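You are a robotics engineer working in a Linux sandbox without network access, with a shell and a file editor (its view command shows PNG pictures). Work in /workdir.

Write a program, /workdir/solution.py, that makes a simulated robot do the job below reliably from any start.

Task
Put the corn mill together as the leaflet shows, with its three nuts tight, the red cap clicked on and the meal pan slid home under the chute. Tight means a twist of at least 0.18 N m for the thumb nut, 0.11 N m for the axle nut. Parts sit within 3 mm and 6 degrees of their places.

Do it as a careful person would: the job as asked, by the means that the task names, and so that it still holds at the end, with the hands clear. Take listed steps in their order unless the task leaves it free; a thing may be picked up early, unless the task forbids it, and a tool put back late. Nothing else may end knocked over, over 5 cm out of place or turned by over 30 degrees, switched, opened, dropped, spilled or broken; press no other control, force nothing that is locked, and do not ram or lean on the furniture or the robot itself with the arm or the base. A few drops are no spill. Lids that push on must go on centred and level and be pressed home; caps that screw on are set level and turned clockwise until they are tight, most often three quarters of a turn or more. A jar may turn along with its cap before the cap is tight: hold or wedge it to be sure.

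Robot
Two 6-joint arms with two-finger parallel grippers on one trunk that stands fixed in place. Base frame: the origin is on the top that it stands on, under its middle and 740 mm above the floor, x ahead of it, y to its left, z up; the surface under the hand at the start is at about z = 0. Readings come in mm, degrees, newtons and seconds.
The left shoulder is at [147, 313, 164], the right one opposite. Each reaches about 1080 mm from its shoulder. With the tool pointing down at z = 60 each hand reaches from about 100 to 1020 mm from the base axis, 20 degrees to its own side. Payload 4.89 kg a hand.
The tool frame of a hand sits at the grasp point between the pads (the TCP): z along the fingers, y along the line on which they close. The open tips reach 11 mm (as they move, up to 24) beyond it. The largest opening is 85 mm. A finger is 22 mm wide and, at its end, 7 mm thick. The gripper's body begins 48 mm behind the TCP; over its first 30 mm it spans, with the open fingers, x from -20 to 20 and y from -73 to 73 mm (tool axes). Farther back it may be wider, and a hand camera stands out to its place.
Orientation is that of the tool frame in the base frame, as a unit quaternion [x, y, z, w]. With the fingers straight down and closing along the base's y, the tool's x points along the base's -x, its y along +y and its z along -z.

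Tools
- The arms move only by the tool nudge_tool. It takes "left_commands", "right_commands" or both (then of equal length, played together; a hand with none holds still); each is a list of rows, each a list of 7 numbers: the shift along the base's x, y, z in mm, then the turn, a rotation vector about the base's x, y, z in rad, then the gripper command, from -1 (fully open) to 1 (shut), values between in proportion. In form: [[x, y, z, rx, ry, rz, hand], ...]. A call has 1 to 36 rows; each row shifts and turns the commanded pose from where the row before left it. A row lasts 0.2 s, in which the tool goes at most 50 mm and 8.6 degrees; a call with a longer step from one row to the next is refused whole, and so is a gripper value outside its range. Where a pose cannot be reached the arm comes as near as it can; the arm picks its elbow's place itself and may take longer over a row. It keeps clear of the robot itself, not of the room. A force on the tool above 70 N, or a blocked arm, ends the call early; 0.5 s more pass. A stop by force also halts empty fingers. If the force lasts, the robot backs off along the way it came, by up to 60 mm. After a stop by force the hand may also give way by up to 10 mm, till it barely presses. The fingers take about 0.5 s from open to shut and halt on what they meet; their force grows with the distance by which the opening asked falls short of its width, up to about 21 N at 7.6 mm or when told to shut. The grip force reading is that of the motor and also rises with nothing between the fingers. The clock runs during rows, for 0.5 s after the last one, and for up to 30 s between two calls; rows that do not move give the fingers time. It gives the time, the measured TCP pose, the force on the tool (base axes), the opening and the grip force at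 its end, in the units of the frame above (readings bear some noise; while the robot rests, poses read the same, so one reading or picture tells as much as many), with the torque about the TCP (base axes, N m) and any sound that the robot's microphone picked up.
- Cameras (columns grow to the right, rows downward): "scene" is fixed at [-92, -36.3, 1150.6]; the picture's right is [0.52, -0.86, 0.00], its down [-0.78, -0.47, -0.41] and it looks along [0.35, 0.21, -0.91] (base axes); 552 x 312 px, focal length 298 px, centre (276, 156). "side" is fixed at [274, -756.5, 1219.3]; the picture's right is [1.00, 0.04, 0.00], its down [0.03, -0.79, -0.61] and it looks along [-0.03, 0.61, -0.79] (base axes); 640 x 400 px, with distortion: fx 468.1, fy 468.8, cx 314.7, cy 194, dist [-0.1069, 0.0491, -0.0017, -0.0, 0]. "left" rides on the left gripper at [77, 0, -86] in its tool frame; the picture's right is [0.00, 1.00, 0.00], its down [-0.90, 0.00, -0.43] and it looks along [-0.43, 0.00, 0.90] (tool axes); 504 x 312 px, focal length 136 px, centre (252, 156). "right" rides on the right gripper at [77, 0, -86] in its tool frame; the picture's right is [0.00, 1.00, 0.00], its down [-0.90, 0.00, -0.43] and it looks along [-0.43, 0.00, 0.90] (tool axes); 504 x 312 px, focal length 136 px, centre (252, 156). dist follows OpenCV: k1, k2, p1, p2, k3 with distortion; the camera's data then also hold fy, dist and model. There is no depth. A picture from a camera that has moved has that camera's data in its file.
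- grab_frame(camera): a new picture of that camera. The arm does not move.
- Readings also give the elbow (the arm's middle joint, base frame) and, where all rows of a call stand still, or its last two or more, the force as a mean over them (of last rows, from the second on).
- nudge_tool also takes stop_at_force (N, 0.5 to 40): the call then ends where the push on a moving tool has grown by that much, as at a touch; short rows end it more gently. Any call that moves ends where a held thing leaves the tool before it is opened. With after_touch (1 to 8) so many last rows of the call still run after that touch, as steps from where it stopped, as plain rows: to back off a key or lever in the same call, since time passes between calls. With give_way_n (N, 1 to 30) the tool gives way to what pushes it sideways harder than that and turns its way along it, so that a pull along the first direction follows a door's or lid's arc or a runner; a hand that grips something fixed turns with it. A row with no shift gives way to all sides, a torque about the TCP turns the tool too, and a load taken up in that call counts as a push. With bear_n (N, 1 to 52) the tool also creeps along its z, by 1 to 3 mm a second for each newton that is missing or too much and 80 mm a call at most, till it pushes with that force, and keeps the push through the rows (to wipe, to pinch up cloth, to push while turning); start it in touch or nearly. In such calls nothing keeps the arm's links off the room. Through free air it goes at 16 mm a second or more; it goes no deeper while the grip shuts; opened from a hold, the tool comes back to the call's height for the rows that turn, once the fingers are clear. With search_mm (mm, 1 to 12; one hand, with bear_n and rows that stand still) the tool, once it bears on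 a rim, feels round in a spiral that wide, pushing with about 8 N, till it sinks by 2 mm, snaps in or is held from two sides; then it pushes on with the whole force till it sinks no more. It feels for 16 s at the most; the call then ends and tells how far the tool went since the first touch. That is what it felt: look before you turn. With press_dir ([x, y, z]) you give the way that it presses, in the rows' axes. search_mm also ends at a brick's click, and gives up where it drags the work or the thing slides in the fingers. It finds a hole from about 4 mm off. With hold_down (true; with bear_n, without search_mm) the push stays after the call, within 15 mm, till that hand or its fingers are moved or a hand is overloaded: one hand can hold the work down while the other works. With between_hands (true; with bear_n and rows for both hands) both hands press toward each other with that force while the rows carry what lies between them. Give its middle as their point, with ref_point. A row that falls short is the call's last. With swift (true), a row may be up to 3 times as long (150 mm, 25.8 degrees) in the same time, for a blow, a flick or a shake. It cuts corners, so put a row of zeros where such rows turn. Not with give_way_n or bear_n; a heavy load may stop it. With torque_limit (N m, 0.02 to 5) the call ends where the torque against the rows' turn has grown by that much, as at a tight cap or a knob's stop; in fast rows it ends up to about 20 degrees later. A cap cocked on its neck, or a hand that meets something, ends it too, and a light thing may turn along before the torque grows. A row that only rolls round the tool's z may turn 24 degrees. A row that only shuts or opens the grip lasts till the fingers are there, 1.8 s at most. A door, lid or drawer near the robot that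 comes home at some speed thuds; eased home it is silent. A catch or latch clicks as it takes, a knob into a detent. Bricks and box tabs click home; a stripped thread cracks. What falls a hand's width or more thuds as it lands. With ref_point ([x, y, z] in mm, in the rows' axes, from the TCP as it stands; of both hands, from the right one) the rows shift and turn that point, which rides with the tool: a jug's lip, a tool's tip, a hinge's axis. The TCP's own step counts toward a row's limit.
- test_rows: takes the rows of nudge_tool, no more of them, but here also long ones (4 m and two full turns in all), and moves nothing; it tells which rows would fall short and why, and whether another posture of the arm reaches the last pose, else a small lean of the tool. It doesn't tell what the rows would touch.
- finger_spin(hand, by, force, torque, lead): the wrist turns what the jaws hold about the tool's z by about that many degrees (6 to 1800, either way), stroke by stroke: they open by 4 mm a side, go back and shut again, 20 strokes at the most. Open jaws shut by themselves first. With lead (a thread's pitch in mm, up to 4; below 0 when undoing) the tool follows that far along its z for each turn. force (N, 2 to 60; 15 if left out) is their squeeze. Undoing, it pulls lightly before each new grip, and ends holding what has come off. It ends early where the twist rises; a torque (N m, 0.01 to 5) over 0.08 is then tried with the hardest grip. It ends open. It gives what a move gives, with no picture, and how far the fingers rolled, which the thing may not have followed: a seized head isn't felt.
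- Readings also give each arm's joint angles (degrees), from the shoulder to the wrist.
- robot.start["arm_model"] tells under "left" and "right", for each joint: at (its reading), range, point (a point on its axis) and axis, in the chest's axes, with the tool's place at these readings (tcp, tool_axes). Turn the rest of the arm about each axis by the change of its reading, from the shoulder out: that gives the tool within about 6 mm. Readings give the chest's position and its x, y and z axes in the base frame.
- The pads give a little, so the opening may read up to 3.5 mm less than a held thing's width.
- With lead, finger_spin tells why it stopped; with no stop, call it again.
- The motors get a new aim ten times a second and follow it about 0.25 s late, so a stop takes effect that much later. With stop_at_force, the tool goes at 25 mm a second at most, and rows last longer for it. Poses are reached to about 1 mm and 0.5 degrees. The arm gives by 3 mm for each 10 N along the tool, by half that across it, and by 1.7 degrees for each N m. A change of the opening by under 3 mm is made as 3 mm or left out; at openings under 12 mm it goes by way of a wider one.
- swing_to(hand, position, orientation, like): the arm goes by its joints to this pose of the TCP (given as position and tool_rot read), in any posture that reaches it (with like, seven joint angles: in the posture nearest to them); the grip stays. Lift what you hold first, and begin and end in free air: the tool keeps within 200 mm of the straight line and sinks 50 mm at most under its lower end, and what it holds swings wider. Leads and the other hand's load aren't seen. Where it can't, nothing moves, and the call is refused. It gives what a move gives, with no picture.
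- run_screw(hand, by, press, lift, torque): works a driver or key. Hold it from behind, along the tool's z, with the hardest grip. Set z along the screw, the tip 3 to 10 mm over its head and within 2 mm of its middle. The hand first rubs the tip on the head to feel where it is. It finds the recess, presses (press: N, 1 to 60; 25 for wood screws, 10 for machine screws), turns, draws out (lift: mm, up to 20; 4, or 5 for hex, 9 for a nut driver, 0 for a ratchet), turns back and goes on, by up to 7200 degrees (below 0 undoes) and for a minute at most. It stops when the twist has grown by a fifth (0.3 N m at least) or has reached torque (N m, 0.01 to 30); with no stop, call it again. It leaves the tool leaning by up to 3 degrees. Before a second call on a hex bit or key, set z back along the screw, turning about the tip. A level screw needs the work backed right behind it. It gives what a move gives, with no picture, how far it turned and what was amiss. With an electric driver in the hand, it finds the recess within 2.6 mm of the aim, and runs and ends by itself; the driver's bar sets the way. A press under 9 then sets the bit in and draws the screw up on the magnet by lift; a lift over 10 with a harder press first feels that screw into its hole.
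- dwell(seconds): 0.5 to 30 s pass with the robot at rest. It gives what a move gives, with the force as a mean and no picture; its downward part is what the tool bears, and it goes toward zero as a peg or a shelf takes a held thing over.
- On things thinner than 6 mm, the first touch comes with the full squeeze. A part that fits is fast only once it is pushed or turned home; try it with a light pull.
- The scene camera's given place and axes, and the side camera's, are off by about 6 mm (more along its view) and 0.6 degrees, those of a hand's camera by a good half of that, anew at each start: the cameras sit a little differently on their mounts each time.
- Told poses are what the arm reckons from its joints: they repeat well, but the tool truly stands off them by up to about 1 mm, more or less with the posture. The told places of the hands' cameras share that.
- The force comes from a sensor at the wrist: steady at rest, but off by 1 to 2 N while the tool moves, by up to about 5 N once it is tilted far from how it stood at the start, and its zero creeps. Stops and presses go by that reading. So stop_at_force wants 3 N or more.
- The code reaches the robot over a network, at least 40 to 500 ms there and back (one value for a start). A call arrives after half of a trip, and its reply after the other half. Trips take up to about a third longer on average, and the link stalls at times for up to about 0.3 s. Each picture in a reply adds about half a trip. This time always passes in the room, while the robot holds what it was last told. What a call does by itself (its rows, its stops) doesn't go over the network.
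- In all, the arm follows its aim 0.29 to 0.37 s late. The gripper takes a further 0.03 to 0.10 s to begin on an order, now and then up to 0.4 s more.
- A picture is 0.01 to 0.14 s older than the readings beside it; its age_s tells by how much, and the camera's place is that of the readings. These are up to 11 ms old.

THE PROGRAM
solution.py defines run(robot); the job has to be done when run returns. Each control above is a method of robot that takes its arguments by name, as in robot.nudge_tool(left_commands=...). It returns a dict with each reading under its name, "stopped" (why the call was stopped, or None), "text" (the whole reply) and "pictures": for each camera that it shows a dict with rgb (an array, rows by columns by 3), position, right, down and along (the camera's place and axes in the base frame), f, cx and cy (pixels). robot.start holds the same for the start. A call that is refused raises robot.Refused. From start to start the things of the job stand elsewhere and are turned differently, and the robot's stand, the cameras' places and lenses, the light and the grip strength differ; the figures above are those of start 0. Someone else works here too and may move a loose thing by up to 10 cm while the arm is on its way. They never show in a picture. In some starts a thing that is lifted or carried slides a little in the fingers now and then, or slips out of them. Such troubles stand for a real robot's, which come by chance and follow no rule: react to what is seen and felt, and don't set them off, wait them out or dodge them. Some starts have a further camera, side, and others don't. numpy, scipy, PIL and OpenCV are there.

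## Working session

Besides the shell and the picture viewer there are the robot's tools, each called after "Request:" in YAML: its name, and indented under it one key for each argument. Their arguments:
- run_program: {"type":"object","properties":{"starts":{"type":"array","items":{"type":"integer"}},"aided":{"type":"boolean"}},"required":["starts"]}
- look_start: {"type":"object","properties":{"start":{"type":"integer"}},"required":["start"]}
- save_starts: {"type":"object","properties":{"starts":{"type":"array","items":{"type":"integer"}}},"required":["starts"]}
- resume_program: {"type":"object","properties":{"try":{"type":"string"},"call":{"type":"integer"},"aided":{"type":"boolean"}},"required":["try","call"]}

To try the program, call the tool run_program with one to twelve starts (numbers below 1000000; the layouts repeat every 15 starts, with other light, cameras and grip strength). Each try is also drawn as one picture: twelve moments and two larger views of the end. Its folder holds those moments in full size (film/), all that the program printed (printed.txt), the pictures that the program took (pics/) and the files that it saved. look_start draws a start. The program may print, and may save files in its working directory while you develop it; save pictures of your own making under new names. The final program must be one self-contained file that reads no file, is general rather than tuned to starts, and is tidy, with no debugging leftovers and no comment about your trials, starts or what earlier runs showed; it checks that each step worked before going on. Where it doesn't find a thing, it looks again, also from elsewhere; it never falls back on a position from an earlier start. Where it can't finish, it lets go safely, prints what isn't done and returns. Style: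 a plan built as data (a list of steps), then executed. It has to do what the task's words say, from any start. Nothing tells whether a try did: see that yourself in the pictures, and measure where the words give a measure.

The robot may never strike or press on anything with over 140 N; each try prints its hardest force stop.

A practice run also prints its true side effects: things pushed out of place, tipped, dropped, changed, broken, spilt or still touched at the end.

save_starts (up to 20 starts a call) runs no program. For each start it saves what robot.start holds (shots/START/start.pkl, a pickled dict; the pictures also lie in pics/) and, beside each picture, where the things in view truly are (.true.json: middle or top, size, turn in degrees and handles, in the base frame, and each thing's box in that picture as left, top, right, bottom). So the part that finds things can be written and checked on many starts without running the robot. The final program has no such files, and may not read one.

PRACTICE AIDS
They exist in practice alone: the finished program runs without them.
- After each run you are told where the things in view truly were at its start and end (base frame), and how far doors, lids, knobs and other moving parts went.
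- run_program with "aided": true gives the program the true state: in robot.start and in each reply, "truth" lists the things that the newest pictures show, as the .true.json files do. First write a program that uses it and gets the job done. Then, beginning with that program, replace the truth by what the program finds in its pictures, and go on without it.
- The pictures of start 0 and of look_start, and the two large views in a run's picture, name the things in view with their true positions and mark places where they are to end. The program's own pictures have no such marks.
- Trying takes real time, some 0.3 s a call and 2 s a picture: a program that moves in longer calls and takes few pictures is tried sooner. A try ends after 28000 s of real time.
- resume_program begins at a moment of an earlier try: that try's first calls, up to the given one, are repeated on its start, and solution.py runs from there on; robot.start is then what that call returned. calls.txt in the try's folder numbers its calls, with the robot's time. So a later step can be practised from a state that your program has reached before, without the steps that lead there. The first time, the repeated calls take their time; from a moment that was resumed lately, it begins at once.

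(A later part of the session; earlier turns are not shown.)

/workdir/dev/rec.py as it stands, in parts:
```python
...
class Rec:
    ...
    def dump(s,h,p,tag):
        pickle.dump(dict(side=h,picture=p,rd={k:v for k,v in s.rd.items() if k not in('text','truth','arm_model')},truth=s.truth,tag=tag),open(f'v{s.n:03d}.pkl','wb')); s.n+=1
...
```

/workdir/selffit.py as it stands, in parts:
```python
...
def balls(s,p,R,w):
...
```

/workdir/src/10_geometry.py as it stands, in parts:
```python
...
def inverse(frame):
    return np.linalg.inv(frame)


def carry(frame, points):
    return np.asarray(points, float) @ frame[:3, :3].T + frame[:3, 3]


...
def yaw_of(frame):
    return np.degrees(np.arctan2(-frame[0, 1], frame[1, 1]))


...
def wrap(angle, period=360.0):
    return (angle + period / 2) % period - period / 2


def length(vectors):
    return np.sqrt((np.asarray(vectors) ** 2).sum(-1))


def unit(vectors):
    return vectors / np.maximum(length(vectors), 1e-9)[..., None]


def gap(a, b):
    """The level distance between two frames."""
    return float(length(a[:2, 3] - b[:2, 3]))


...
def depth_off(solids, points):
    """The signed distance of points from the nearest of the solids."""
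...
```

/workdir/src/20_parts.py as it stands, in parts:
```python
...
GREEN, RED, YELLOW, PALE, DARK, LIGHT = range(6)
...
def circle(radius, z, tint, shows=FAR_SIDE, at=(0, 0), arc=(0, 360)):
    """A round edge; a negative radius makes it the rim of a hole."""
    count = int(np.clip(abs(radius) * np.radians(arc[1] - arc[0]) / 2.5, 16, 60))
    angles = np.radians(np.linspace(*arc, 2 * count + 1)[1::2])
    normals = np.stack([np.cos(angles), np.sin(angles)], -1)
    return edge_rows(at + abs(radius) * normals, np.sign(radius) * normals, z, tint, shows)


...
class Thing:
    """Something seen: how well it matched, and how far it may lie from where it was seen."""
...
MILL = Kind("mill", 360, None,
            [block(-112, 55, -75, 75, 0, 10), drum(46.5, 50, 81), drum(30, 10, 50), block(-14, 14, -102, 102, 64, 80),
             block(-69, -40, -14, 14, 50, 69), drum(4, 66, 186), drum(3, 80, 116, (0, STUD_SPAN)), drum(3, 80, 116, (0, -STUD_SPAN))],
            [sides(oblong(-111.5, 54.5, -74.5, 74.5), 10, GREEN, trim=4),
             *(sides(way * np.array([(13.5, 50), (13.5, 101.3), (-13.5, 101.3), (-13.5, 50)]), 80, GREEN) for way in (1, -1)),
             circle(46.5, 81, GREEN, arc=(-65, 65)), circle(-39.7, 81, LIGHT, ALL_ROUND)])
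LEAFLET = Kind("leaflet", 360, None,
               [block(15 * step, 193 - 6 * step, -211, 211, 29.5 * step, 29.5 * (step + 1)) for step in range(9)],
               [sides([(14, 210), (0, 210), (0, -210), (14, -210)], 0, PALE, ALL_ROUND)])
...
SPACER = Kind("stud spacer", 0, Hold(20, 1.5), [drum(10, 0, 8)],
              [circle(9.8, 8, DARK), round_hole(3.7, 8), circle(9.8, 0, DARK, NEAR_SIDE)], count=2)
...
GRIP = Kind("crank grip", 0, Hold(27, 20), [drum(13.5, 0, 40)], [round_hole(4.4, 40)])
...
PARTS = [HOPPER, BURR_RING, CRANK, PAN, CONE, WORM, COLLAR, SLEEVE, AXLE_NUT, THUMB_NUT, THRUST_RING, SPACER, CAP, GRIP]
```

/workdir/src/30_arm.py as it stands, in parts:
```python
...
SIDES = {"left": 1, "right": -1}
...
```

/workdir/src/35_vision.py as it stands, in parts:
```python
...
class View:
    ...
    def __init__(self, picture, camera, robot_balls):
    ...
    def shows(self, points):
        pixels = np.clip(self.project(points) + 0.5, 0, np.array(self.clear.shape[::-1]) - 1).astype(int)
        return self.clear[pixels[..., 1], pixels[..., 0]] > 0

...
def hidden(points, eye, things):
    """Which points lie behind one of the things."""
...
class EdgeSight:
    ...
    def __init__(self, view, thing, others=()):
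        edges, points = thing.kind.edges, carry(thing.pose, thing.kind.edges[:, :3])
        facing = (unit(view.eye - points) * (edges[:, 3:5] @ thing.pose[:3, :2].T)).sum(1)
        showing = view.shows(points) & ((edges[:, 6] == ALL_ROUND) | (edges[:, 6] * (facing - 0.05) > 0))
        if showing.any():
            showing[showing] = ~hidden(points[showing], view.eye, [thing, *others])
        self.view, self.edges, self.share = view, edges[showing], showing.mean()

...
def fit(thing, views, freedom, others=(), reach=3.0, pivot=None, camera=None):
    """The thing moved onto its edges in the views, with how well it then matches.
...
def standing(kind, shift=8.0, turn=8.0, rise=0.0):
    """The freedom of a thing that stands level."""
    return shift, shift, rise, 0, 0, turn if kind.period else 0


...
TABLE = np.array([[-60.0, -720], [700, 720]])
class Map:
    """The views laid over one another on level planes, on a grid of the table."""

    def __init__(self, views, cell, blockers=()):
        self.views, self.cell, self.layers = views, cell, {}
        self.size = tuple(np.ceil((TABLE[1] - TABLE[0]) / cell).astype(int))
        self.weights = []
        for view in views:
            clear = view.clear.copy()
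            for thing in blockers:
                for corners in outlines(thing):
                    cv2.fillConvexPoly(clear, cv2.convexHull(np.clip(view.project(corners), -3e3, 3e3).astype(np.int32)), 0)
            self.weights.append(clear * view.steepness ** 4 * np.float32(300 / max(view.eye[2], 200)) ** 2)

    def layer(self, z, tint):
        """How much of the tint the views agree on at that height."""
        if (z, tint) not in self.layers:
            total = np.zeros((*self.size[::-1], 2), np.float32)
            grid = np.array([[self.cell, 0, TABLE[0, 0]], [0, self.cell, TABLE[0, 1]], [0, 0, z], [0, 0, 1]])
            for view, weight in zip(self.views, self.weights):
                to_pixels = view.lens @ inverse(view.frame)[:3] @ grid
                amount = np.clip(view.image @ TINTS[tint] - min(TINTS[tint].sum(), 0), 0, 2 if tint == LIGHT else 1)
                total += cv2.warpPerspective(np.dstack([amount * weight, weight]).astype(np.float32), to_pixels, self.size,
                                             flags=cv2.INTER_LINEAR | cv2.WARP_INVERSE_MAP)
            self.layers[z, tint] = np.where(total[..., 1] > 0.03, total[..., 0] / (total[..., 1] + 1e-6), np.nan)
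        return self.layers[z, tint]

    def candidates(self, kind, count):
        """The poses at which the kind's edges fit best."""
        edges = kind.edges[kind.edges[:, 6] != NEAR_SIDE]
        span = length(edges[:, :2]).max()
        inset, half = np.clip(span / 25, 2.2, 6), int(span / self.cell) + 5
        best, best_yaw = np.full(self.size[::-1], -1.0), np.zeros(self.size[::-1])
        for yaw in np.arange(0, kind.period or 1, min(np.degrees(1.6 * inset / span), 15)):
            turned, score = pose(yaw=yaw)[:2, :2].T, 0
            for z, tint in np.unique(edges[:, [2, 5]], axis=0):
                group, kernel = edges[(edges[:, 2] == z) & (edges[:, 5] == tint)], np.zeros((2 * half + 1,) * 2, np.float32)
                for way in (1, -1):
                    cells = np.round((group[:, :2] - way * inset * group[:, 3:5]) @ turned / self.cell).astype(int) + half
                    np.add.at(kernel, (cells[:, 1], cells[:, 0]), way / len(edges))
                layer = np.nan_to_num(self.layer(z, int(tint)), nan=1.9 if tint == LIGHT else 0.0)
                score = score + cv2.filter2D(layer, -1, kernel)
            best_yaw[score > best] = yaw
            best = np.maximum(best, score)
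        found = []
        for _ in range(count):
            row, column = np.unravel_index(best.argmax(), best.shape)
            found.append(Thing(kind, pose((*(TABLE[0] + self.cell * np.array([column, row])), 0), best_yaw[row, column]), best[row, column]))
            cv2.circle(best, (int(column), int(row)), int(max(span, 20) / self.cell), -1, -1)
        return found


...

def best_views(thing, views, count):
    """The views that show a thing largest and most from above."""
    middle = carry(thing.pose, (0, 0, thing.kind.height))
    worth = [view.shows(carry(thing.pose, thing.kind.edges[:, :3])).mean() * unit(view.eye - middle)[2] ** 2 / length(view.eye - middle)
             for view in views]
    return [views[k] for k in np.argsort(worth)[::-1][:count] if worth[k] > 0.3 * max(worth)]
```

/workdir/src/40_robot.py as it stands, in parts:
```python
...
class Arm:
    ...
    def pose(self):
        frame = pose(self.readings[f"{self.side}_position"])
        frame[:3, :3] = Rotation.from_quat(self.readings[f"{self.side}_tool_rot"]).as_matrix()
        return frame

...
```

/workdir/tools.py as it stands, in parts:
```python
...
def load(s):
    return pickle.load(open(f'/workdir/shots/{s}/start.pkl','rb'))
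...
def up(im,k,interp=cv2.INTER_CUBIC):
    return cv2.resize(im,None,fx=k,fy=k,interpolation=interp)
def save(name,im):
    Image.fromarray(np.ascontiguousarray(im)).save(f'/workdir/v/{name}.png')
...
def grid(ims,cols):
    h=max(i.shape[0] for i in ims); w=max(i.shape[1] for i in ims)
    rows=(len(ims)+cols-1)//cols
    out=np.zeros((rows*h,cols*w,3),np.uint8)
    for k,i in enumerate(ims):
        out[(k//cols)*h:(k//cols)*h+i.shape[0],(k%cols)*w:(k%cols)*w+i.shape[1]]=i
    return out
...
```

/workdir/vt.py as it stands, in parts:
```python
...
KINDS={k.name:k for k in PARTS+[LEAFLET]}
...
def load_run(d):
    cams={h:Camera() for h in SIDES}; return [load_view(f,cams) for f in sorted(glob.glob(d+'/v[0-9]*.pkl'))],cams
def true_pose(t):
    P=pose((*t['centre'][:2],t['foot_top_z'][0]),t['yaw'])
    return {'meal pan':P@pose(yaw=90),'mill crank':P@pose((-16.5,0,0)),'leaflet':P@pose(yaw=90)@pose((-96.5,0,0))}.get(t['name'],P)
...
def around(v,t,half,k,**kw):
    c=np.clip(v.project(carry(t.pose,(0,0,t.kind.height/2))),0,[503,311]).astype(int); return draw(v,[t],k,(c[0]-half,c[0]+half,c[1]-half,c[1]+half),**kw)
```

Request:
run_program:
  starts: [21,22,24,26,27,30,31,32]
  aided: true

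```text
start 21: the program ran to its end; ended at 262 s after 129 calls; force stops 0; side effects: none; picture: runs/018_start21/film.png
truly, at the start (base frame, mm): thrust ring middle [415.0, 114.0, 4.0], turned -153.0 degrees; square drive sleeve middle [437.0, 223.0, 50.0], turned -107.0 degrees; cone burr middle [89.0, 181.0, 12.0], turned 97.0 degrees; feed worm middle [149.0, 290.0, 19.0], turned -174.0 degrees; burr ring middle [325.0, 327.0, 6.0], turned -86.0 degrees; corn hopper middle [387.0, -380.0, 28.0], turned 92.0 degrees; stud spacer middle [29.0, -176.0, 4.0], turned -3.0 degrees; stud spacer middle [466.0, -39.0, 4.0], turned 138.0 degrees; spacing collar middle [469.0, 136.0, 8.0], turned -106.0 degrees; mill crank middle [535.0, 330.0, 29.0], turned 60.0 degrees; crank grip middle [280.0, -261.0, 20.0], turned 42.0 degrees; meal pan middle [177.0, -498.0, 16.0], turned 49.0 degrees; thumb nut middle [60.0, -299.0, 8.0], turned -138.0 degrees; thumb nut middle [372.0, -199.0, 8.0], turned -67.0 degrees; grip cap middle [470.0, -157.0, 7.0], turned 164.0 degrees; axle nut middle [260.0, -139.0, 10.0], turned 82.0 degrees
truly, at the end (base frame, mm): thrust ring middle [415.0, 114.0, 4.0], turned -153.0 degrees; square drive sleeve middle [437.0, 223.0, 50.0], turned -107.0 degrees; cone burr middle [89.0, 181.0, 12.0], turned 97.0 degrees; feed worm middle [149.0, 290.0, 19.0], turned -174.0 degrees; burr ring middle [325.0, 327.0, 6.0], turned -86.0 degrees; corn hopper middle [387.0, -380.0, 28.0], turned 92.0 degrees; stud spacer middle [29.0, -176.0, 4.0], turned -3.0 degrees; stud spacer middle [466.0, -39.0, 4.0], turned 138.0 degrees; spacing collar middle [469.0, 136.0, 8.0], turned -106.0 degrees; mill crank middle [535.0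, 330.0, 29.0], turned 60.0 degrees; crank grip middle [280.0, -261.0, 20.0], turned 42.0 degrees; meal pan middle [170.0, -593.0, 16.0], turned 52.0 degrees; thumb nut middle [60.0, -299.0, 8.0], turned -138.0 degrees; thumb nut middle [372.0, -199.0, 8.0], turned -67.0 degrees; grip cap middle [470.0, -157.0, 7.0], turned 164.0 degrees; axle nut middle [260.0, -139.0, 10.0], turned 82.0 degrees
left 40.8 [309.87 -20.46   0.23] 0.01 0.74 [0.37 2.53 5.17] [ 0.06 -0.29 -0.05]
right 79.9 [310.24 -19.84  -0.03] -0.08 0.69 [-0.12  1.22 -2.38] [0.06 0.02 0.02]
looks 2 meal pan [ 177. -498.] 160.0
looks 0 thumb nut [  60. -299.] 169.99999999999997
looks 1 axle nut [ 260. -139.] 180.0
looks 2 thrust ring [415. 114.] 180.0
looks 2 spacing collar [469. 136.] 180.0
looks 2 feed worm [149. 290.] 180.0
end 261.6

start 22: the program ran to its end; ended at 151 s after 68 calls; force stops 0; side effects: none; picture: runs/018_start22/film.png
truly, at the start (base frame, mm): thrust ring middle [313.0, 11.0, 4.0], turned 72.0 degrees; square drive sleeve middle [202.0, -264.0, 50.0], turned -13.0 degrees; cone burr middle [101.0, 235.0, 12.0], turned 109.0 degrees; feed worm middle [225.0, 204.0, 19.0], turned 47.0 degrees; burr ring middle [334.0, 192.0, 6.0], turned -89.0 degrees; corn hopper middle [407.0, -373.0, 28.0], turned 157.0 degrees; stud spacer middle [308.0, -243.0, 4.0], turned 39.0 degrees; stud spacer middle [487.0, -108.0, 4.0], turned 122.0 degrees; spacing collar middle [202.0, 78.0, 8.0], turned -164.0 degrees; mill crank middle [482.0, 229.0, 29.0], turned -106.0 degrees; crank grip middle [442.0, -24.0, 20.0], turned 178.0 degrees; meal pan middle [322.0, -514.0, 16.0], turned -8.0 degrees; thumb nut middle [176.0, -328.0, 8.0], turned -41.0 degrees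; thumb nut middle [170.0, -400.0, 8.0], turned -102.0 degrees; grip cap middle [400.0, -124.0, 7.0], turned -21.0 degrees; axle nut middle [133.0, -9.0, 10.0], turned -101.0 degrees
truly, at the end (base frame, mm): thrust ring middle [313.0, 11.0, 4.0], turned 72.0 degrees; square drive sleeve middle [202.0, -264.0, 50.0], turned -13.0 degrees; cone burr middle [101.0, 235.0, 12.0], turned 109.0 degrees; feed worm middle [225.0, 204.0, 19.0], turned 47.0 degrees; burr ring middle [334.0, 192.0, 6.0], turned -89.0 degrees; corn hopper middle [407.0, -373.0, 28.0], turned 157.0 degrees; stud spacer middle [308.0, -243.0, 4.0], turned 39.0 degrees; stud spacer middle [487.0, -108.0, 4.0], turned 122.0 degrees; spacing collar middle [202.0, 78.0, 8.0], turned -164.0 degrees; mill crank middle [482.0, 229.0, 29.0], turned -106.0 degrees; crank grip middle [442.0, -24.0, 20.0], turned 178.0 degrees; meal pan middle [322.0, -514.0, 16.0], turned -8.0 degrees; thumb nut middle [176.0, -328.0, 8.0], turned -41.0 degrees; thumb nut middle [170.0, -400.0, 8.0], turned -102.0 degrees; grip cap middle [400.0, -124.0, 7.0], turned -21.0 degrees; axle nut middle [133.0, -9.0, 10.0], turned -101.0 degrees
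left 37.6 [ 308.93 -120.08    0.16] 0.04 0.68 [ 0.57 -1.75  3.01] [ 0.12  0.03 -0.25]
right 72.4 [ 309.99 -119.87    0.08] 0.02 0.7 [-1.17  0.9  -0.44] [ 0.16 -0.   -0.13]
looks 1 meal pan [ 322. -514.] 180.0
setback thumb nut [ 170. -400.] the right arm has no free path
looks 0 corn hopper [ 407. -373.] 180.0
looks 1 thumb nut [ 176. -328.] 180.0
looks 1 stud spacer [ 308. -243.] 180.0
setback grip cap [ 400. -124.] the right arm has no free path
looks 0 stud spacer [ 487. -108.] 180.0
setback crank grip [442. -24.] the right arm has no free path
looks 0 axle nut [133.  -9.] 180.0
looks 2 thrust ring [313.  11.] 180.0
setback spacing collar [202.  78.] the right arm has no free path
setback burr ring [334. 192.] the right arm has no free path
setback feed worm [225. 204.] the right arm has no free path
looks 0 cone burr [101. 235.] 180.0
setback mill crank [486.55 244.86] the right arm has no free path
end 151.4

start 24: the program ran to its end; ended at 318 s after 130 calls; force stops 0; side effects: none; picture: runs/018_start24/film.png
truly, at the start (base frame, mm): thrust ring middle [421.0, -90.0, 4.0], turned 55.0 degrees; square drive sleeve middle [477.0, -177.0, 50.0], turned -157.0 degrees; cone burr middle [155.0, 338.0, 12.0], turned -103.0 degrees; feed worm middle [185.0, 55.0, 19.0], turned -164.0 degrees; burr ring middle [331.0, 202.0, 6.0], turned -84.0 degrees; corn hopper middle [390.0, -370.0, 28.0], turned -93.0 degrees; stud spacer middle [139.0, -100.0, 4.0], turned -15.0 degrees; stud spacer middle [228.0, -560.0, 4.0], turned -15.0 degrees; spacing collar middle [444.0, 79.0, 8.0], turned 56.0 degrees; mill crank middle [497.0, 269.0, 29.0], turned -68.0 degrees; crank grip middle [229.0, -375.0, 20.0], turned -12.0 degrees;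 meal pan middle [491.0, -289.0, 16.0], turned -4.0 degrees; thumb nut middle [415.0, -22.0, 8.0], turned -135.0 degrees; thumb nut middle [192.0, -215.0, 8.0], turned 139.0 degrees; grip cap middle [163.0, -396.0, 7.0], turned 115.0 degrees; axle nut middle [288.0, -324.0, 10.0], turned 43.0 degrees
truly, at the end (base frame, mm): thrust ring middle [421.0, -90.0, 4.0], turned 55.0 degrees; square drive sleeve middle [477.0, -177.0, 50.0], turned -157.0 degrees; cone burr middle [155.0, 338.0, 12.0], turned -103.0 degrees; feed worm middle [185.0, 55.0, 19.0], turned -164.0 degrees; burr ring middle [331.0, 202.0, 6.0], turned -84.0 degrees; corn hopper middle [390.0, -370.0, 28.0], turned -93.0 degrees; stud spacer middle [139.0, -100.0, 4.0], turned -15.0 degrees; stud spacer middle [228.0, -560.0, 4.0], turned -15.0 degrees; spacing collar middle [444.0, 79.0, 8.0], turned 56.0 degrees; mill crank middle [497.0, 269.0, 29.0], turned -68.0 degrees; crank grip middle [229.0, -375.0, 20.0], turned -12.0 degrees; meal pan middle [491.0, -289.0, 16.0], turned -4.0 degrees; thumb nut middle [415.0, -22.0, 8.0], turned -135.0 degrees; thumb nut middle [192.0, -215.0, 8.0], turned 139.0 degrees; grip cap middle [163.0, -396.0, 7.0], turned 115.0 degrees; axle nut middle [288.0, -324.0, 10.0], turned 43.0 degrees
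left 41.4 [309.91 -70.69  -0.3 ] -0.1 0.65 [-0.41  2.18 -3.52] [-0.49 -0.2   0.15]
right 81.2 [309.88 -70.14  -0.42] 0.03 0.69 [-0.23  0.57  1.69] [ 0.03 -0.    0.02]
looks 2 stud spacer [ 228. -560.] 169.99999999999997
looks 0 grip cap [ 163. -396.] 160.0
looks 2 crank grip [ 229. -375.] 180.0
looks 2 corn hopper [ 390. -370.] 180.0
no plan meal pan [ 491. -289.]
looks 2 stud spacer [ 139. -100.] 180.0
looks 2 thrust ring [421. -90.] 180.0
looks 0 cone burr [155. 338.] 169.99999999999997
end 317.7

start 26: the program ran to its end; ended at 234 s after 134 calls; force stops 0; side effects: none; picture: runs/018_start26/film.png
truly, at the start (base frame, mm): thrust ring middle [120.0, 42.0, 4.0], turned 175.0 degrees; square drive sleeve middle [444.0, 106.0, 50.0], turned -129.0 degrees; cone burr middle [276.0, 108.0, 12.0], turned -166.0 degrees; feed worm middle [308.0, 485.0, 19.0], turned 14.0 degrees; burr ring middle [322.0, 271.0, 6.0], turned -83.0 degrees; corn hopper middle [448.0, -380.0, 28.0], turned 127.0 degrees; stud spacer middle [156.0, -124.0, 4.0], turned -80.0 degrees; stud spacer middle [184.0, 42.0, 4.0], turned -86.0 degrees; spacing collar middle [204.0, 201.0, 8.0], turned -5.0 degrees; mill crank middle [507.0, 351.0, 29.0], turned 84.0 degrees; crank grip middle [78.0, -82.0, 20.0], turned 56.0 degrees; meal pan middle [38.0, -181.0, 16.0], turned -129.0 degrees; thumb nut middle [451.0, 17.0, 8.0], turned -109.0 degrees; thumb nut middle [288.0, -469.0, 8.0], turned 58.0 degrees; grip cap middle [253.0, -168.0, 7.0], turned 52.0 degrees; axle nut middle [389.0, -223.0, 10.0], turned -145.0 degrees
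truly, at the end (base frame, mm): thrust ring middle [120.0, 42.0, 4.0], turned 175.0 degrees; square drive sleeve middle [444.0, 106.0, 50.0], turned -129.0 degrees; cone burr middle [276.0, 108.0, 12.0], turned -166.0 degrees; feed worm middle [308.0, 485.0, 19.0], turned 14.0 degrees; burr ring middle [322.0, 271.0, 6.0], turned -83.0 degrees; corn hopper middle [448.0, -380.0, 28.0], turned 127.0 degrees; stud spacer middle [156.0, -124.0, 4.0], turned -80.0 degrees; stud spacer middle [184.0, 42.0, 4.0], turned -86.0 degrees; spacing collar middle [204.0, 201.0, 8.0], turned -5.0 degrees; mill crank middle [507.0, 351.0, 29.0], turned 84.0 degrees; crank grip middle [78.0, -82.0, 20.0], turned 56.0 degrees; meal pan middle [38.0, -181.0, 16.0], turned -129.0 degrees; thumb nut middle [451.0, 17.0, 8.0], turned -109.0 degrees; thumb nut middle [288.0, -469.0, 8.0], turned 58.0 degrees; grip cap middle [253.0, -168.0, 7.0], turned 52.0 degrees; axle nut middle [389.0, -223.0, 10.0], turned -145.0 degrees
left 38.1 [310.27 -20.29   0.16] 0.11 0.71 [ 0.8  -0.79  1.65] [-0.37  0.26 -0.09]
right 74.0 [308.71 -19.88   0.1 ] 0.14 0.69 [-0.74  0.76  0.62] [ 0.09  0.15 -0.2 ]
looks 2 thumb nut [ 288. -469.] 169.99999999999997
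looks 2 meal pan [  38. -181.] 180.0
looks 2 stud spacer [184.  42.] 180.0
looks 2 cone burr [276. 108.] 180.0
looks 1 spacing collar [204. 201.] 180.0
end 234.0

start 27: the program ran to its end; ended at 247 s after 129 calls; force stops 0; side effects: none; picture: runs/018_start27/film.png
truly, at the start (base frame, mm): thrust ring middle [349.0, 78.0, 4.0], turned -129.0 degrees; square drive sleeve middle [123.0, -162.0, 50.0], turned -2.0 degrees; cone burr middle [274.0, 73.0, 12.0], turned 80.0 degrees; feed worm middle [417.0, 201.0, 19.0], turned 54.0 degrees; burr ring middle [81.0, 221.0, 6.0], turned -78.0 degrees; corn hopper middle [390.0, -454.0, 28.0], turned -141.0 degrees; stud spacer middle [468.0, -134.0, 4.0], turned 135.0 degrees; stud spacer middle [382.0, -297.0, 4.0], turned -62.0 degrees; spacing collar middle [420.0, -19.0, 8.0], turned -120.0 degrees; mill crank middle [378.0, 307.0, 29.0], turned 3.0 degrees; crank grip middle [143.0, -586.0, 20.0], turned 18.0 degrees; meal pan middle [186.0, -441.0, 16.0], turned 72.0 degrees; thumb nut middle [448.0, -210.0, 8.0], turned -5.0 degrees; thumb nut middle [172.0, 0.0, 8.0], turned -9.0 degrees; grip cap middle [227.0, -346.0, 7.0], turned 115.0 degrees; axle nut middle [418.0, 71.0, 10.0], turned -153.0 degrees
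truly, at the end (base frame, mm): thrust ring middle [349.0, 78.0, 4.0], turned -129.0 degrees; square drive sleeve middle [123.0, -162.0, 50.0], turned -2.0 degrees; cone burr middle [274.0, 73.0, 12.0], turned 80.0 degrees; feed worm middle [417.0, 201.0, 19.0], turned 54.0 degrees; burr ring middle [81.0, 221.0, 6.0], turned -78.0 degrees; corn hopper middle [390.0, -454.0, 28.0], turned -141.0 degrees; stud spacer middle [468.0, -134.0, 4.0], turned 135.0 degrees; stud spacer middle [382.0, -297.0, 4.0], turned -62.0 degrees; spacing collar middle [420.0, -19.0, 8.0], turned -120.0 degrees; mill crank middle [378.0, 307.0, 29.0], turned 3.0 degrees; crank grip middle [143.0, -586.0, 20.0], turned 18.0 degrees; meal pan middle [186.0, -441.0, 16.0], turned 72.0 degrees; thumb nut middle [448.0, -210.0, 8.0], turned -5.0 degrees; thumb nut middle [172.0, 0.0, 8.0], turned -9.0 degrees; grip cap middle [227.0, -346.0, 7.0], turned 115.0 degrees; axle nut middle [418.0, 71.0, 10.0], turned -153.0 degrees
left 38.7 [ 310.27 -120.91    0.13] -0.02 0.73 [-2.84  3.32  5.91] [0.01 0.36 0.14]
right 74.9 [ 309.76 -120.22    0.19] 0.07 0.67 [0.33 2.1  3.93] [-0.04  0.21  0.3 ]
looks 1 crank grip [ 143. -586.] 169.99999999999997
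looks 0 meal pan [ 186. -441.] 169.99999999999997
looks 1 grip cap [ 227. -346.] 180.0
looks 2 stud spacer [ 468. -134.] 180.0
looks 2 burr ring [ 81. 221.] 180.0
end 246.5

start 30: the program ran to its end; ended at 317 s after 121 calls; force stops 0; side effects: none; picture: runs/018_start30/film.png
truly, at the start (base frame, mm): thrust ring middle [404.0, 208.0, 4.0], turned 159.0 degrees; square drive sleeve middle [405.0, 29.0, 50.0], turned -20.0 degrees; cone burr middle [42.0, 580.0, 12.0], turned -32.0 degrees; feed worm middle [92.0, 226.0, 19.0], turned -26.0 degrees; burr ring middle [253.0, 459.0, 6.0], turned -106.0 degrees; corn hopper middle [494.0, -139.0, 28.0], turned -166.0 degrees; stud spacer middle [99.0, 91.0, 4.0], turned -108.0 degrees; stud spacer middle [183.0, 0.0, 4.0], turned 69.0 degrees; spacing collar middle [191.0, 292.0, 8.0], turned -46.0 degrees; mill crank middle [442.0, 479.0, 29.0], turned 18.0 degrees; crank grip middle [78.0, -215.0, 20.0], turned -32.0 degrees; meal pan middle [280.0, -275.0, 16.0], turned 132.0 degrees; thumb nut middle [264.0, 299.0, 8.0], turned -78.0 degrees; thumb nut middle [169.0, -255.0, 8.0], turned -39.0 degrees; grip cap middle [270.0, 2.0, 7.0], turned 57.0 degrees; axle nut middle [367.0, 115.0, 10.0], turned 155.0 degrees
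truly, at the end (base frame, mm): thrust ring middle [404.0, 208.0, 4.0], turned 159.0 degrees; square drive sleeve middle [405.0, 29.0, 50.0], turned -20.0 degrees; cone burr middle [42.0, 580.0, 12.0], turned -32.0 degrees; feed worm middle [92.0, 226.0, 19.0], turned -26.0 degrees; burr ring middle [253.0, 459.0, 6.0], turned -106.0 degrees; corn hopper middle [494.0, -139.0, 28.0], turned -166.0 degrees; stud spacer middle [99.0, 91.0, 4.0], turned -108.0 degrees; stud spacer middle [183.0, 0.0, 4.0], turned 69.0 degrees; spacing collar middle [191.0, 292.0, 8.0], turned -46.0 degrees; mill crank middle [442.0, 479.0, 29.0], turned 18.0 degrees; crank grip middle [78.0, -215.0, 20.0], turned -32.0 degrees; meal pan middle [280.0, -275.0, 16.0], turned 132.0 degrees; thumb nut middle [264.0, 299.0, 8.0], turned -78.0 degrees; thumb nut middle [169.0, -255.0, 8.0], turned -39.0 degrees; grip cap middle [270.0, 2.0, 7.0], turned 57.0 degrees; axle nut middle [367.0, 115.0, 10.0], turned 155.0 degrees
left 51.6 [260.2  129.42  -0.21] -0.04 0.69 [ 2.76  1.53 -5.51] [-0.15 -0.09  0.05]
right 99.1 [259.4  129.62  -0.28] 0.04 0.56 [-1.14  1.02  0.61] [-0.27  0.2   0.05]
looks 2 meal pan [ 280. -275.] 180.0
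looks 0 crank grip [  78. -215.] 180.0
looks 2 stud spacer [183.   0.] 180.0
looks 2 grip cap [270.   2.] 180.0
looks 2 stud spacer [99. 91.] 180.0
looks 2 axle nut [367. 115.] 180.0
looks 2 thrust ring [404. 208.] 180.0
looks 2 spacing collar [191. 292.] 180.0
looks 2 thumb nut [264. 299.] 180.0
looks 1 burr ring [253. 459.] 180.0
looks 2 cone burr [ 42. 580.] 160.0
end 316.1

start 31: the program ran to its end; ended at 311 s after 131 calls; force stops 0; side effects: none; picture: runs/018_start31/film.png
truly, at the start (base frame, mm): thrust ring middle [348.0, -9.0, 4.0], turned 115.0 degrees; square drive sleeve middle [460.0, -26.0, 50.0], turned 17.0 degrees; cone burr middle [593.0, 155.0, 12.0], turned 94.0 degrees; feed worm middle [159.0, 337.0, 19.0], turned -38.0 degrees; burr ring middle [303.0, 145.0, 6.0], turned 103.0 degrees; corn hopper middle [331.0, -397.0, 28.0], turned -95.0 degrees; stud spacer middle [444.0, -382.0, 4.0], turned 139.0 degrees; stud spacer middle [434.0, -286.0, 4.0], turned 150.0 degrees; spacing collar middle [94.0, -14.0, 8.0], turned -170.0 degrees; mill crank middle [522.0, 163.0, 29.0], turned -88.0 degrees; crank grip middle [381.0, -249.0, 20.0], turned 77.0 degrees; meal pan middle [183.0, -311.0, 16.0], turned -82.0 degrees; thumb nut middle [130.0, -224.0, 8.0], turned 133.0 degrees; thumb nut middle [108.0, -109.0, 8.0], turned 125.0 degrees; grip cap middle [251.0, -224.0, 7.0], turned -15.0 degrees; axle nut middle [442.0, -168.0, 10.0], turned 111.0 degrees
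truly, at the end (base frame, mm): thrust ring middle [348.0, -9.0, 4.0], turned 115.0 degrees; square drive sleeve middle [460.0, -26.0, 50.0], turned 17.0 degrees; cone burr middle [593.0, 155.0, 12.0], turned 94.0 degrees; feed worm middle [159.0, 337.0, 19.0], turned -38.0 degrees; burr ring middle [303.0, 145.0, 6.0], turned 103.0 degrees; corn hopper middle [331.0, -397.0, 28.0], turned -95.0 degrees; stud spacer middle [444.0, -382.0, 4.0], turned 139.0 degrees; stud spacer middle [434.0, -286.0, 4.0], turned 150.0 degrees; spacing collar middle [94.0, -14.0, 8.0], turned -170.0 degrees; mill crank middle [522.0, 163.0, 29.0], turned -88.0 degrees; crank grip middle [381.0, -249.0, 20.0], turned 77.0 degrees; meal pan middle [183.0, -311.0, 16.0], turned -82.0 degrees; thumb nut middle [130.0, -224.0, 8.0], turned 133.0 degrees; thumb nut middle [108.0, -109.0, 8.0], turned 125.0 degrees; grip cap middle [251.0, -224.0, 7.0], turned -15.0 degrees; axle nut middle [442.0, -168.0, 10.0], turned 111.0 degrees
left 44.6 [ 310.92 -120.39    0.08] -0.06 0.74 [-0.61  3.17  0.86] [-0.25 -0.22  0.23]
right 87.3 [ 309.4  -120.5    -0.14] 0.13 0.68 [-2.57  1.22 -2.19] [-0.04 -0.13 -0.12]
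looks 2 meal pan [ 183. -311.] 180.0
looks 2 grip cap [ 251. -224.] 180.0
looks 2 axle nut [ 442. -168.] 180.0
looks 1 spacing collar [ 94. -14.] 169.99999999999997
looks 2 thrust ring [348.  -9.] 180.0
looks 0 feed worm [159. 337.] 180.0
end 311.3

start 32: the program ran to its end; ended at 251 s after 118 calls; force stops 0; side effects: none; picture: runs/018_start32/film.png
truly, at the start (base frame, mm): thrust ring middle [79.0, 92.0, 4.0], turned 160.0 degrees; square drive sleeve middle [584.0, 249.0, 50.0], turned 98.0 degrees; cone burr middle [214.0, 437.0, 12.0], turned 10.0 degrees; feed worm middle [427.0, 98.0, 19.0], turned -50.0 degrees; burr ring middle [290.0, 253.0, 6.0], turned -99.0 degrees; corn hopper middle [502.0, -354.0, 28.0], turned 18.0 degrees; stud spacer middle [470.0, -27.0, 4.0], turned 62.0 degrees; stud spacer middle [187.0, 50.0, 4.0], turned -72.0 degrees; spacing collar middle [62.0, 273.0, 8.0], turned -126.0 degrees; mill crank middle [428.0, 299.0, 29.0], turned -94.0 degrees; crank grip middle [203.0, -193.0, 20.0], turned 79.0 degrees; meal pan middle [223.0, -367.0, 16.0], turned 138.0 degrees; thumb nut middle [316.0, -142.0, 8.0], turned -72.0 degrees; thumb nut middle [119.0, -261.0, 8.0], turned -157.0 degrees; grip cap middle [322.0, -206.0, 7.0], turned -51.0 degrees; axle nut middle [123.0, -53.0, 10.0], turned 89.0 degrees
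truly, at the end (base frame, mm): thrust ring middle [79.0, 92.0, 4.0], turned 160.0 degrees; square drive sleeve middle [584.0, 249.0, 50.0], turned 98.0 degrees; cone burr middle [214.0, 437.0, 12.0], turned 10.0 degrees; feed worm middle [427.0, 98.0, 19.0], turned -50.0 degrees; burr ring middle [290.0, 253.0, 6.0], turned -99.0 degrees; corn hopper middle [502.0, -354.0, 28.0], turned 18.0 degrees; stud spacer middle [470.0, -27.0, 4.0], turned 62.0 degrees; stud spacer middle [187.0, 50.0, 4.0], turned -72.0 degrees; spacing collar middle [62.0, 273.0, 8.0], turned -126.0 degrees; mill crank middle [428.0, 299.0, 29.0], turned -94.0 degrees; crank grip middle [203.0, -193.0, 20.0], turned 79.0 degrees; meal pan middle [223.0, -367.0, 16.0], turned 138.0 degrees; thumb nut middle [316.0, -142.0, 8.0], turned -72.0 degrees; thumb nut middle [119.0, -261.0, 8.0], turned -157.0 degrees; grip cap middle [322.0, -206.0, 7.0], turned -51.0 degrees; axle nut middle [123.0, -53.0, 10.0], turned 89.0 degrees
left 38.8 [310.4  -19.9   -0.01] -0.04 0.67 [-0.07 -0.69 -1.41] [-0.05 -0.14  0.47]
right 75.5 [309.77 -20.73  -0.6 ] 0.04 0.59 [-0.82  3.7  -9.86] [-0.3   0.04  0.07]
looks 1 meal pan [ 223. -367.] 180.0
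looks 2 thumb nut [ 119. -261.] 180.0
looks 1 crank grip [ 203. -193.] 180.0
looks 2 thumb nut [ 316. -142.] 180.0
looks 1 stud spacer [470. -27.] 180.0
looks 2 stud spacer [187.  50.] 180.0
looks 2 feed worm [427.  98.] 180.0
looks 1 square drive sleeve [584. 249.] 169.99999999999997
looks 0 spacing collar [ 62. 273.] 180.0
looks 1 cone burr [214. 437.] 169.99999999999997
end 250.7
```

```bash
cd /workdir; cat >> src/35_vision.py <<'E'


def crowd(a, b):
    """Whether two things would have to share room."""
    if gap(a.pose, b.pose) > a.kind.radius + b.kind.radius:
        return False
    small, large = sorted((a, b), key=lambda thing: thing.kind.radius)
    return depth_off(large.kind.solids, carry(inverse(large.pose) @ small.pose, small.kind.balls[:, :3])).min() < -2


def spot_parts(views, wanted, known, within=None):
    """The best matches for a list of kinds, among the known things; within is a (pose, distance) to keep to."""
    table, guesses = Map(views, 2.0, known, within), []
    for kind in dict.fromkeys(wanted):
        for guess in table.candidates(kind, kind.count + (2 if kind.radius > 40 else 6)):
            if guess.match > 0.05 and not any(crowd(guess, thing) for thing in known):
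                guesses.append(fit(guess, best_views(guess, views, 4, known), standing(kind), known, reach=2))
    found, wanted = [], list(wanted)
    for guess in sorted(guesses, key=lambda guess: -guess.match - 0.1 * (guess.kind.radius > 40)):
        if guess.match > LEAST_MATCH and guess.kind in wanted and not any(crowd(guess, thing) for thing in found):
            found.append(guess)
            wanted.remove(guess.kind)
    return found, guesses


LEAST_MATCH = 0.1
E
python - <<'E'
s=open('/workdir/src/35_vision.py').read()
s=s.replace('''    def __init__(self, views, cell, blockers=()):
        self.views, self.cell, self.layers = views, cell, {}
        self.size = tuple(np.ceil((TABLE[1] - TABLE[0]) / cell).astype(int))
''','''    def __init__(self, views, cell, blockers=(), area=None):
        area = TABLE if area is None else area
        self.views, self.cell, self.layers, self.corner = views, cell, {}, area[0]
        self.size = tuple(np.ceil((area[1] - area[0]) / cell).astype(int))
''').replace('TABLE[0, 0]','self.corner[0]').replace('TABLE[0, 1]','self.corner[1]').replace('(*(TABLE[0] + self.cell','(*(self.corner + self.cell')
s=s.replace('''def best_views(thing, views, count):
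    """The views that show a thing largest and most from above."""
    middle = carry(thing.pose, (0, 0, thing.kind.height))
    worth = [view.shows(carry(thing.pose, thing.kind.edges[:, :3])).mean() * unit(view.eye - middle)[2] ** 2 / length(view.eye - middle)
             for view in views]
''','''def best_views(thing, views, count, others=()):
    """The views that show a thing largest and most from above."""
    middle, points = carry(thing.pose, (0, 0, thing.kind.height)), carry(thing.pose, thing.kind.edges[::5, :3])
    worth = [(view.shows(points) & ~hidden(points, view.eye, others)).mean() * unit(view.eye - middle)[2] ** 2
             / length(view.eye - middle) for view in views]
''')
open('/workdir/src/35_vision.py','w').write(s)
E
cat >> vt.py <<'E'
def calibrated(d):
    V,cams=load_run(d); m=Map(V[:2],4.); mill=m.candidates(MILL,1)[0]; leaf=[f for f in m.candidates(LEAFLET,8) if gap(f.pose,mill.pose)<400][0]; mills={}
    for h in SIDES:
        C=[v for v in V if v.side==h and v.tag=='cal']
        for views,reach in ((C[:6],5),(C[:8],2)): mill=fit(mill,views,standing(MILL,rise=.7),reach=reach,camera=cams[h])
        mills[h]=mill
    return V,cams,mills,leaf
def truths(V):
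    T=[]
    for v in V:
        for t in v.truth:
            if t['name']!='leaflet' and not any(t['name']==u['name'] and length(np.array(t['centre'])-u['centre'])<3 for u in T): T.append(t)
    return [Thing(KINDS[t['name']],true_pose(t)) for t in T]
E
cat > t1.py <<'E'
from vt import *
for d in sorted(glob.glob('runs/018*'))[:int(sys.argv[1])]:
    V,cams,mills,leaf=calibrated(d); S=[v for v in V if v.tag in('cal','start')]; T=truths(S); t0=time.time()
    found,G=spot_parts(S,[k for k in PARTS for _ in range(k.count)],[mills['left'],leaf])
    print(d,len(S),len(T),len(found),round(time.time()-t0,1)); line_=[]
    for k in PARTS:
        for t in [t for t in T if t.kind is k]:
            f=[f for f in found if f.kind is k and gap(f.pose,t.pose)<6]
            g=[f for f in G if f.kind is k and gap(f.pose,t.pose)<6]
            riv=max([(f.match,f.kind.name[:9]) for f in G if f.kind is not k and gap(f.pose,t.pose)<8],default=(0,''))
            line_.append(f"{k.name[:9]} {'ok' if f else 'MISS'} {max([x.match for x in g],default=-1):.2f}"+(f" e{gap(f[0].pose,t.pose):.1f}" if f else '')+(f" y{wrap(yaw_of(f[0].pose)-yaw_of(t.pose),k.period):.0f}" if f and k.period else '')+(f' riv {riv[1]} {riv[0]:.2f}' if riv[0]>.15 else ''))
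        fa=max([f.match for f in G if f.kind is k and all(gap(f.pose,t.pose)>8 for t in T)],default=0); line_[-1]+=f' fa {fa:.2f}'
    print('  '+' | '.join(line_))
E
python t1.py 3
```

```text
runs/018_start21 24 16 16 12.1
  corn hopp ok 0.79 e0.3 y0 fa 0.16 | burr ring ok 0.85 e0.2 y-0 fa 0.14 | mill cran ok 0.78 e0.7 y-1 riv cone burr 0.45 fa 0.13 | meal pan ok 0.52 e1.8 y-1 fa 0.35 | cone burr ok 0.70 e1.0 y1 riv feed worm 0.35 fa 0.18 | feed worm ok 0.62 e0.3 y-1 fa 0.28 | spacing c ok 0.75 e1.1 y1 riv cone burr 0.20 fa 0.26 | square dr ok 0.62 e0.7 y-2 fa 0.20 | axle nut ok 0.72 e1.2 fa 0.29 | thumb nut ok 0.54 e0.5 riv thrust ri 0.27 | thumb nut ok 0.57 e1.9 riv thrust ri 0.46 fa 0.23 | thrust ri ok 0.68 e0.6 riv thumb nut 0.53 fa 0.27 | stud spac ok 0.73 e0.7 | stud spac MISS -1.00 fa 0.37 | grip cap ok 0.56 e0.5 fa 0.33 | crank gri ok 0.55 e1.0 fa 0.44
runs/018_start22 24 16 16 11.9
  corn hopp ok 0.77 e0.9 y0 fa 0.18 | burr ring ok 0.77 e0.9 y-0 fa 0.10 | mill cran ok 0.60 e1.1 y0 riv cone burr 0.34 fa 0.00 | meal pan ok 0.68 e0.7 y1 fa 0.31 | cone burr ok 0.64 e1.0 y1 riv feed worm 0.28 fa 0.30 | feed worm ok 0.48 e1.1 y-4 fa 0.35 | spacing c ok 0.68 e0.7 y2 fa 0.43 | square dr ok 0.59 e0.3 y-0 fa 0.21 | axle nut ok 0.57 e2.1 fa 0.14 | thumb nut ok 0.46 e0.1 | thumb nut ok 0.50 e0.5 fa 0.17 | thrust ri ok 0.71 e1.3 riv thumb nut 0.51 fa 0.26 | stud spac MISS -1.00 | stud spac MISS -1.00 fa 0.31 | grip cap ok 0.63 e1.1 fa 0.26 | crank gri ok 0.67 e0.5 fa 0.62
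runs/018_start24 24 16 16 11.8
  corn hopp ok 0.74 e0.3 y0 fa 0.19 | burr ring ok 0.82 e0.2 y0 fa 0.13 | mill cran ok 0.58 e0.6 y1 fa 0.00 | meal pan ok 0.61 e1.5 y3 fa 0.41 | cone burr MISS -1.00 fa 0.23 | feed worm ok 0.44 e1.4 y8 fa 0.31 | spacing c ok 0.69 e0.2 y1 fa 0.33 | square dr ok 0.59 e0.1 y0 fa 0.32 | axle nut MISS -1.00 fa 0.24 | thumb nut ok 0.66 e0.4 riv thrust ri 0.50 | thumb nut ok 0.59 e0.6 riv thrust ri 0.40 fa 0.12 | thrust ri ok 0.74 e0.4 riv thumb nut 0.58 fa 0.10 | stud spac ok 0.87 e0.9 | stud spac ok 0.61 e1.2 fa 0.33 | grip cap ok 0.36 e1.0 fa 0.27 | crank gri ok 0.63 e0.6 fa 0.54
```

```bash
cd /workdir; cat > t2.py <<'E'
from vt import *
V,cams,mills,leaf=calibrated('runs/018_start22'); S=[v for v in V if v.tag in('cal','start')]; T=truths(S)
m=Map(S,2.,[mills['left'],leaf]); ims=[]
for z,t,k in ((8,DARK,SPACER),(40,LIGHT,GRIP)):
    L=np.nan_to_num(m.layer(z,t),nan=0); im=np.dstack([np.clip(L/(2 if t==LIGHT else 1)*255,0,255).astype(np.uint8)]*3).copy()
    for c in m.candidates(k,8):
        q=((c.pose[:2,3]-m.corner)/2).astype(int); cv2.circle(im,tuple(q.tolist()),9,(255,0,0),1); cv2.putText(im,f'{c.match:.2f}',(int(q[0])+8,int(q[1])),0,.35,(255,255,0),1)
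    for u in T:
        if u.kind is k: cv2.circle(im,tuple(((u.pose[:2,3]-m.corner)/2).astype(int).tolist()),12,(0,255,0),1)
    ims.append(im)
save('a',up(grid(ims,2),1.5))
E
python t2.py
```

```text
(no output)
```

View /workdir/v/a.png

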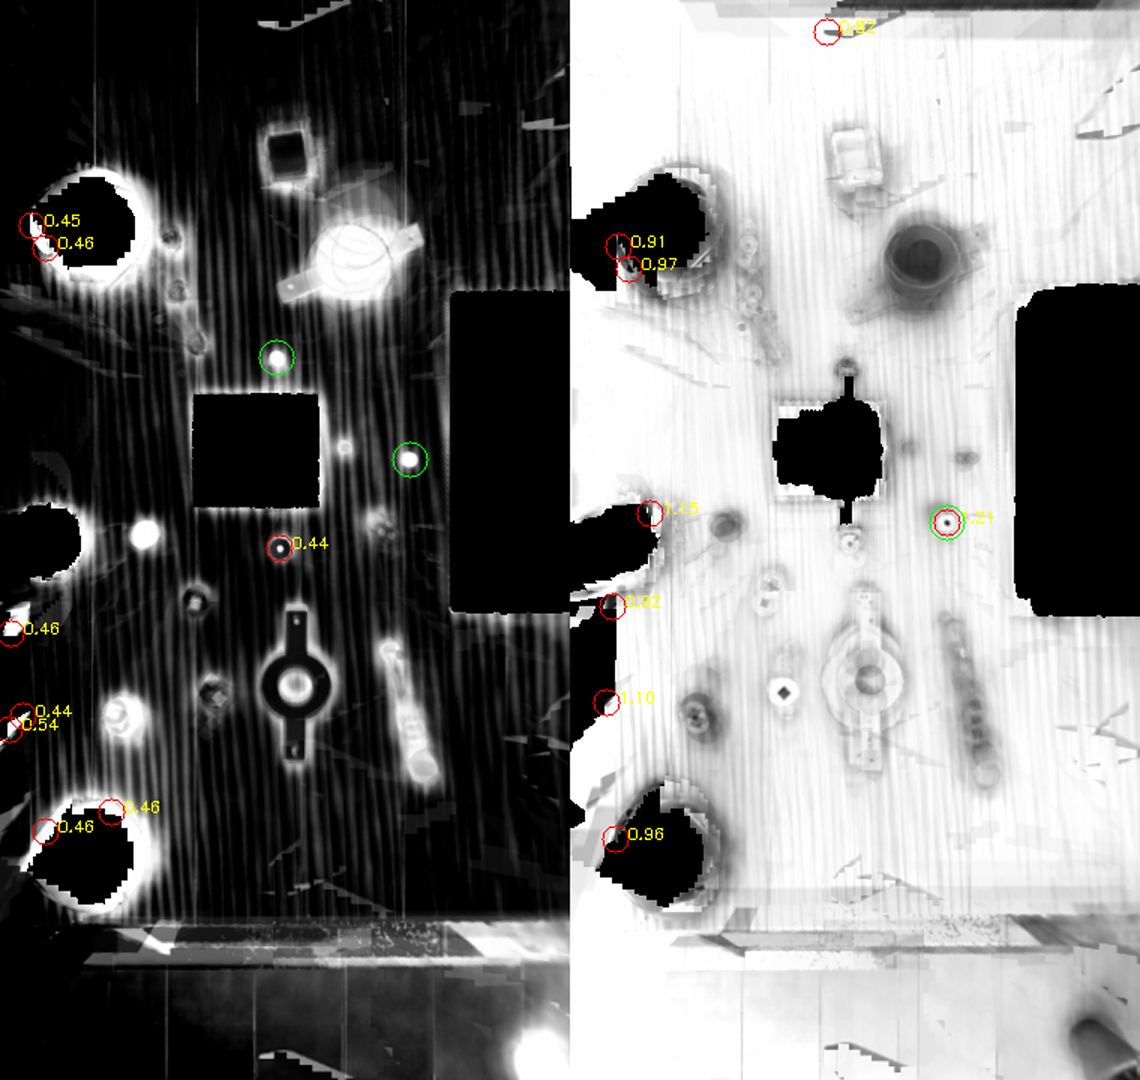

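```bash
cd /workdir; cat > mk.py <<'E'
from vt import *
import pickle
D=[]
for d in sorted(glob.glob('runs/018*')):
    V,cams,mills,leaf=calibrated(d); D.append((d,{h:cams[h].correction for h in SIDES},{h:mills[h].pose for h in SIDES},leaf.pose))
pickle.dump(D,open('cal018.pkl','wb'))
E
python mk.py; cat >> vt.py <<'E'
def runs018():
    for d,c,m,l in pickle.load(open('/workdir/cal018.pkl','rb')):
        V,cams=load_run(d)
        for h in SIDES: cams[h].correction=c[h]
        yield d,V,[Thing(MILL,m['left']),Thing(LEAFLET,l)]
def closeups():
    for d,V,F in runs018():
        T=truths([v for v in V if v.tag in('cal','start')])
        for tag in dict.fromkeys(v.tag for v in V if '|' in v.tag):
            n,x,y=tag.split('|'); t=min([t for t in T if t.kind.name==n],key=lambda t:length(t.pose[:2,3]-[float(x),float(y)]))
            W=[v for v in V if v.tag==tag]
            if n=='meal pan' and d.endswith('21'): continue
            yield d,t,W,F+[u for u in T if u is not t]
E
cat > t2.py <<'E'
from vt import *
names=sys.argv[1].split(','); ims={n:[] for n in names}
for d,t,W,O in closeups():
    for n in names:
        if t.kind.name.startswith(n) and len(W)==3 and len(ims[n])<6:
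            f=fit(t,W,standing(t.kind,rise=.7),O,reach=2)
            for v in (W[0],W[2]):
                half=int(min(60,t.kind.radius*1.3+12+t.kind.height/4)); ims[n].append(cv2.resize(around(v,f,half,max(2,150//half),gain=1.2),(280,280),interpolation=cv2.INTER_AREA))
save('a',grid([i for n in names for i in (ims[n]+[np.zeros((280,280,3),np.uint8)]*6)[:6]],6))
E
python t2.py "crank grip,grip cap,stud sp,thumb,axle"
```

```text
(no output)
```

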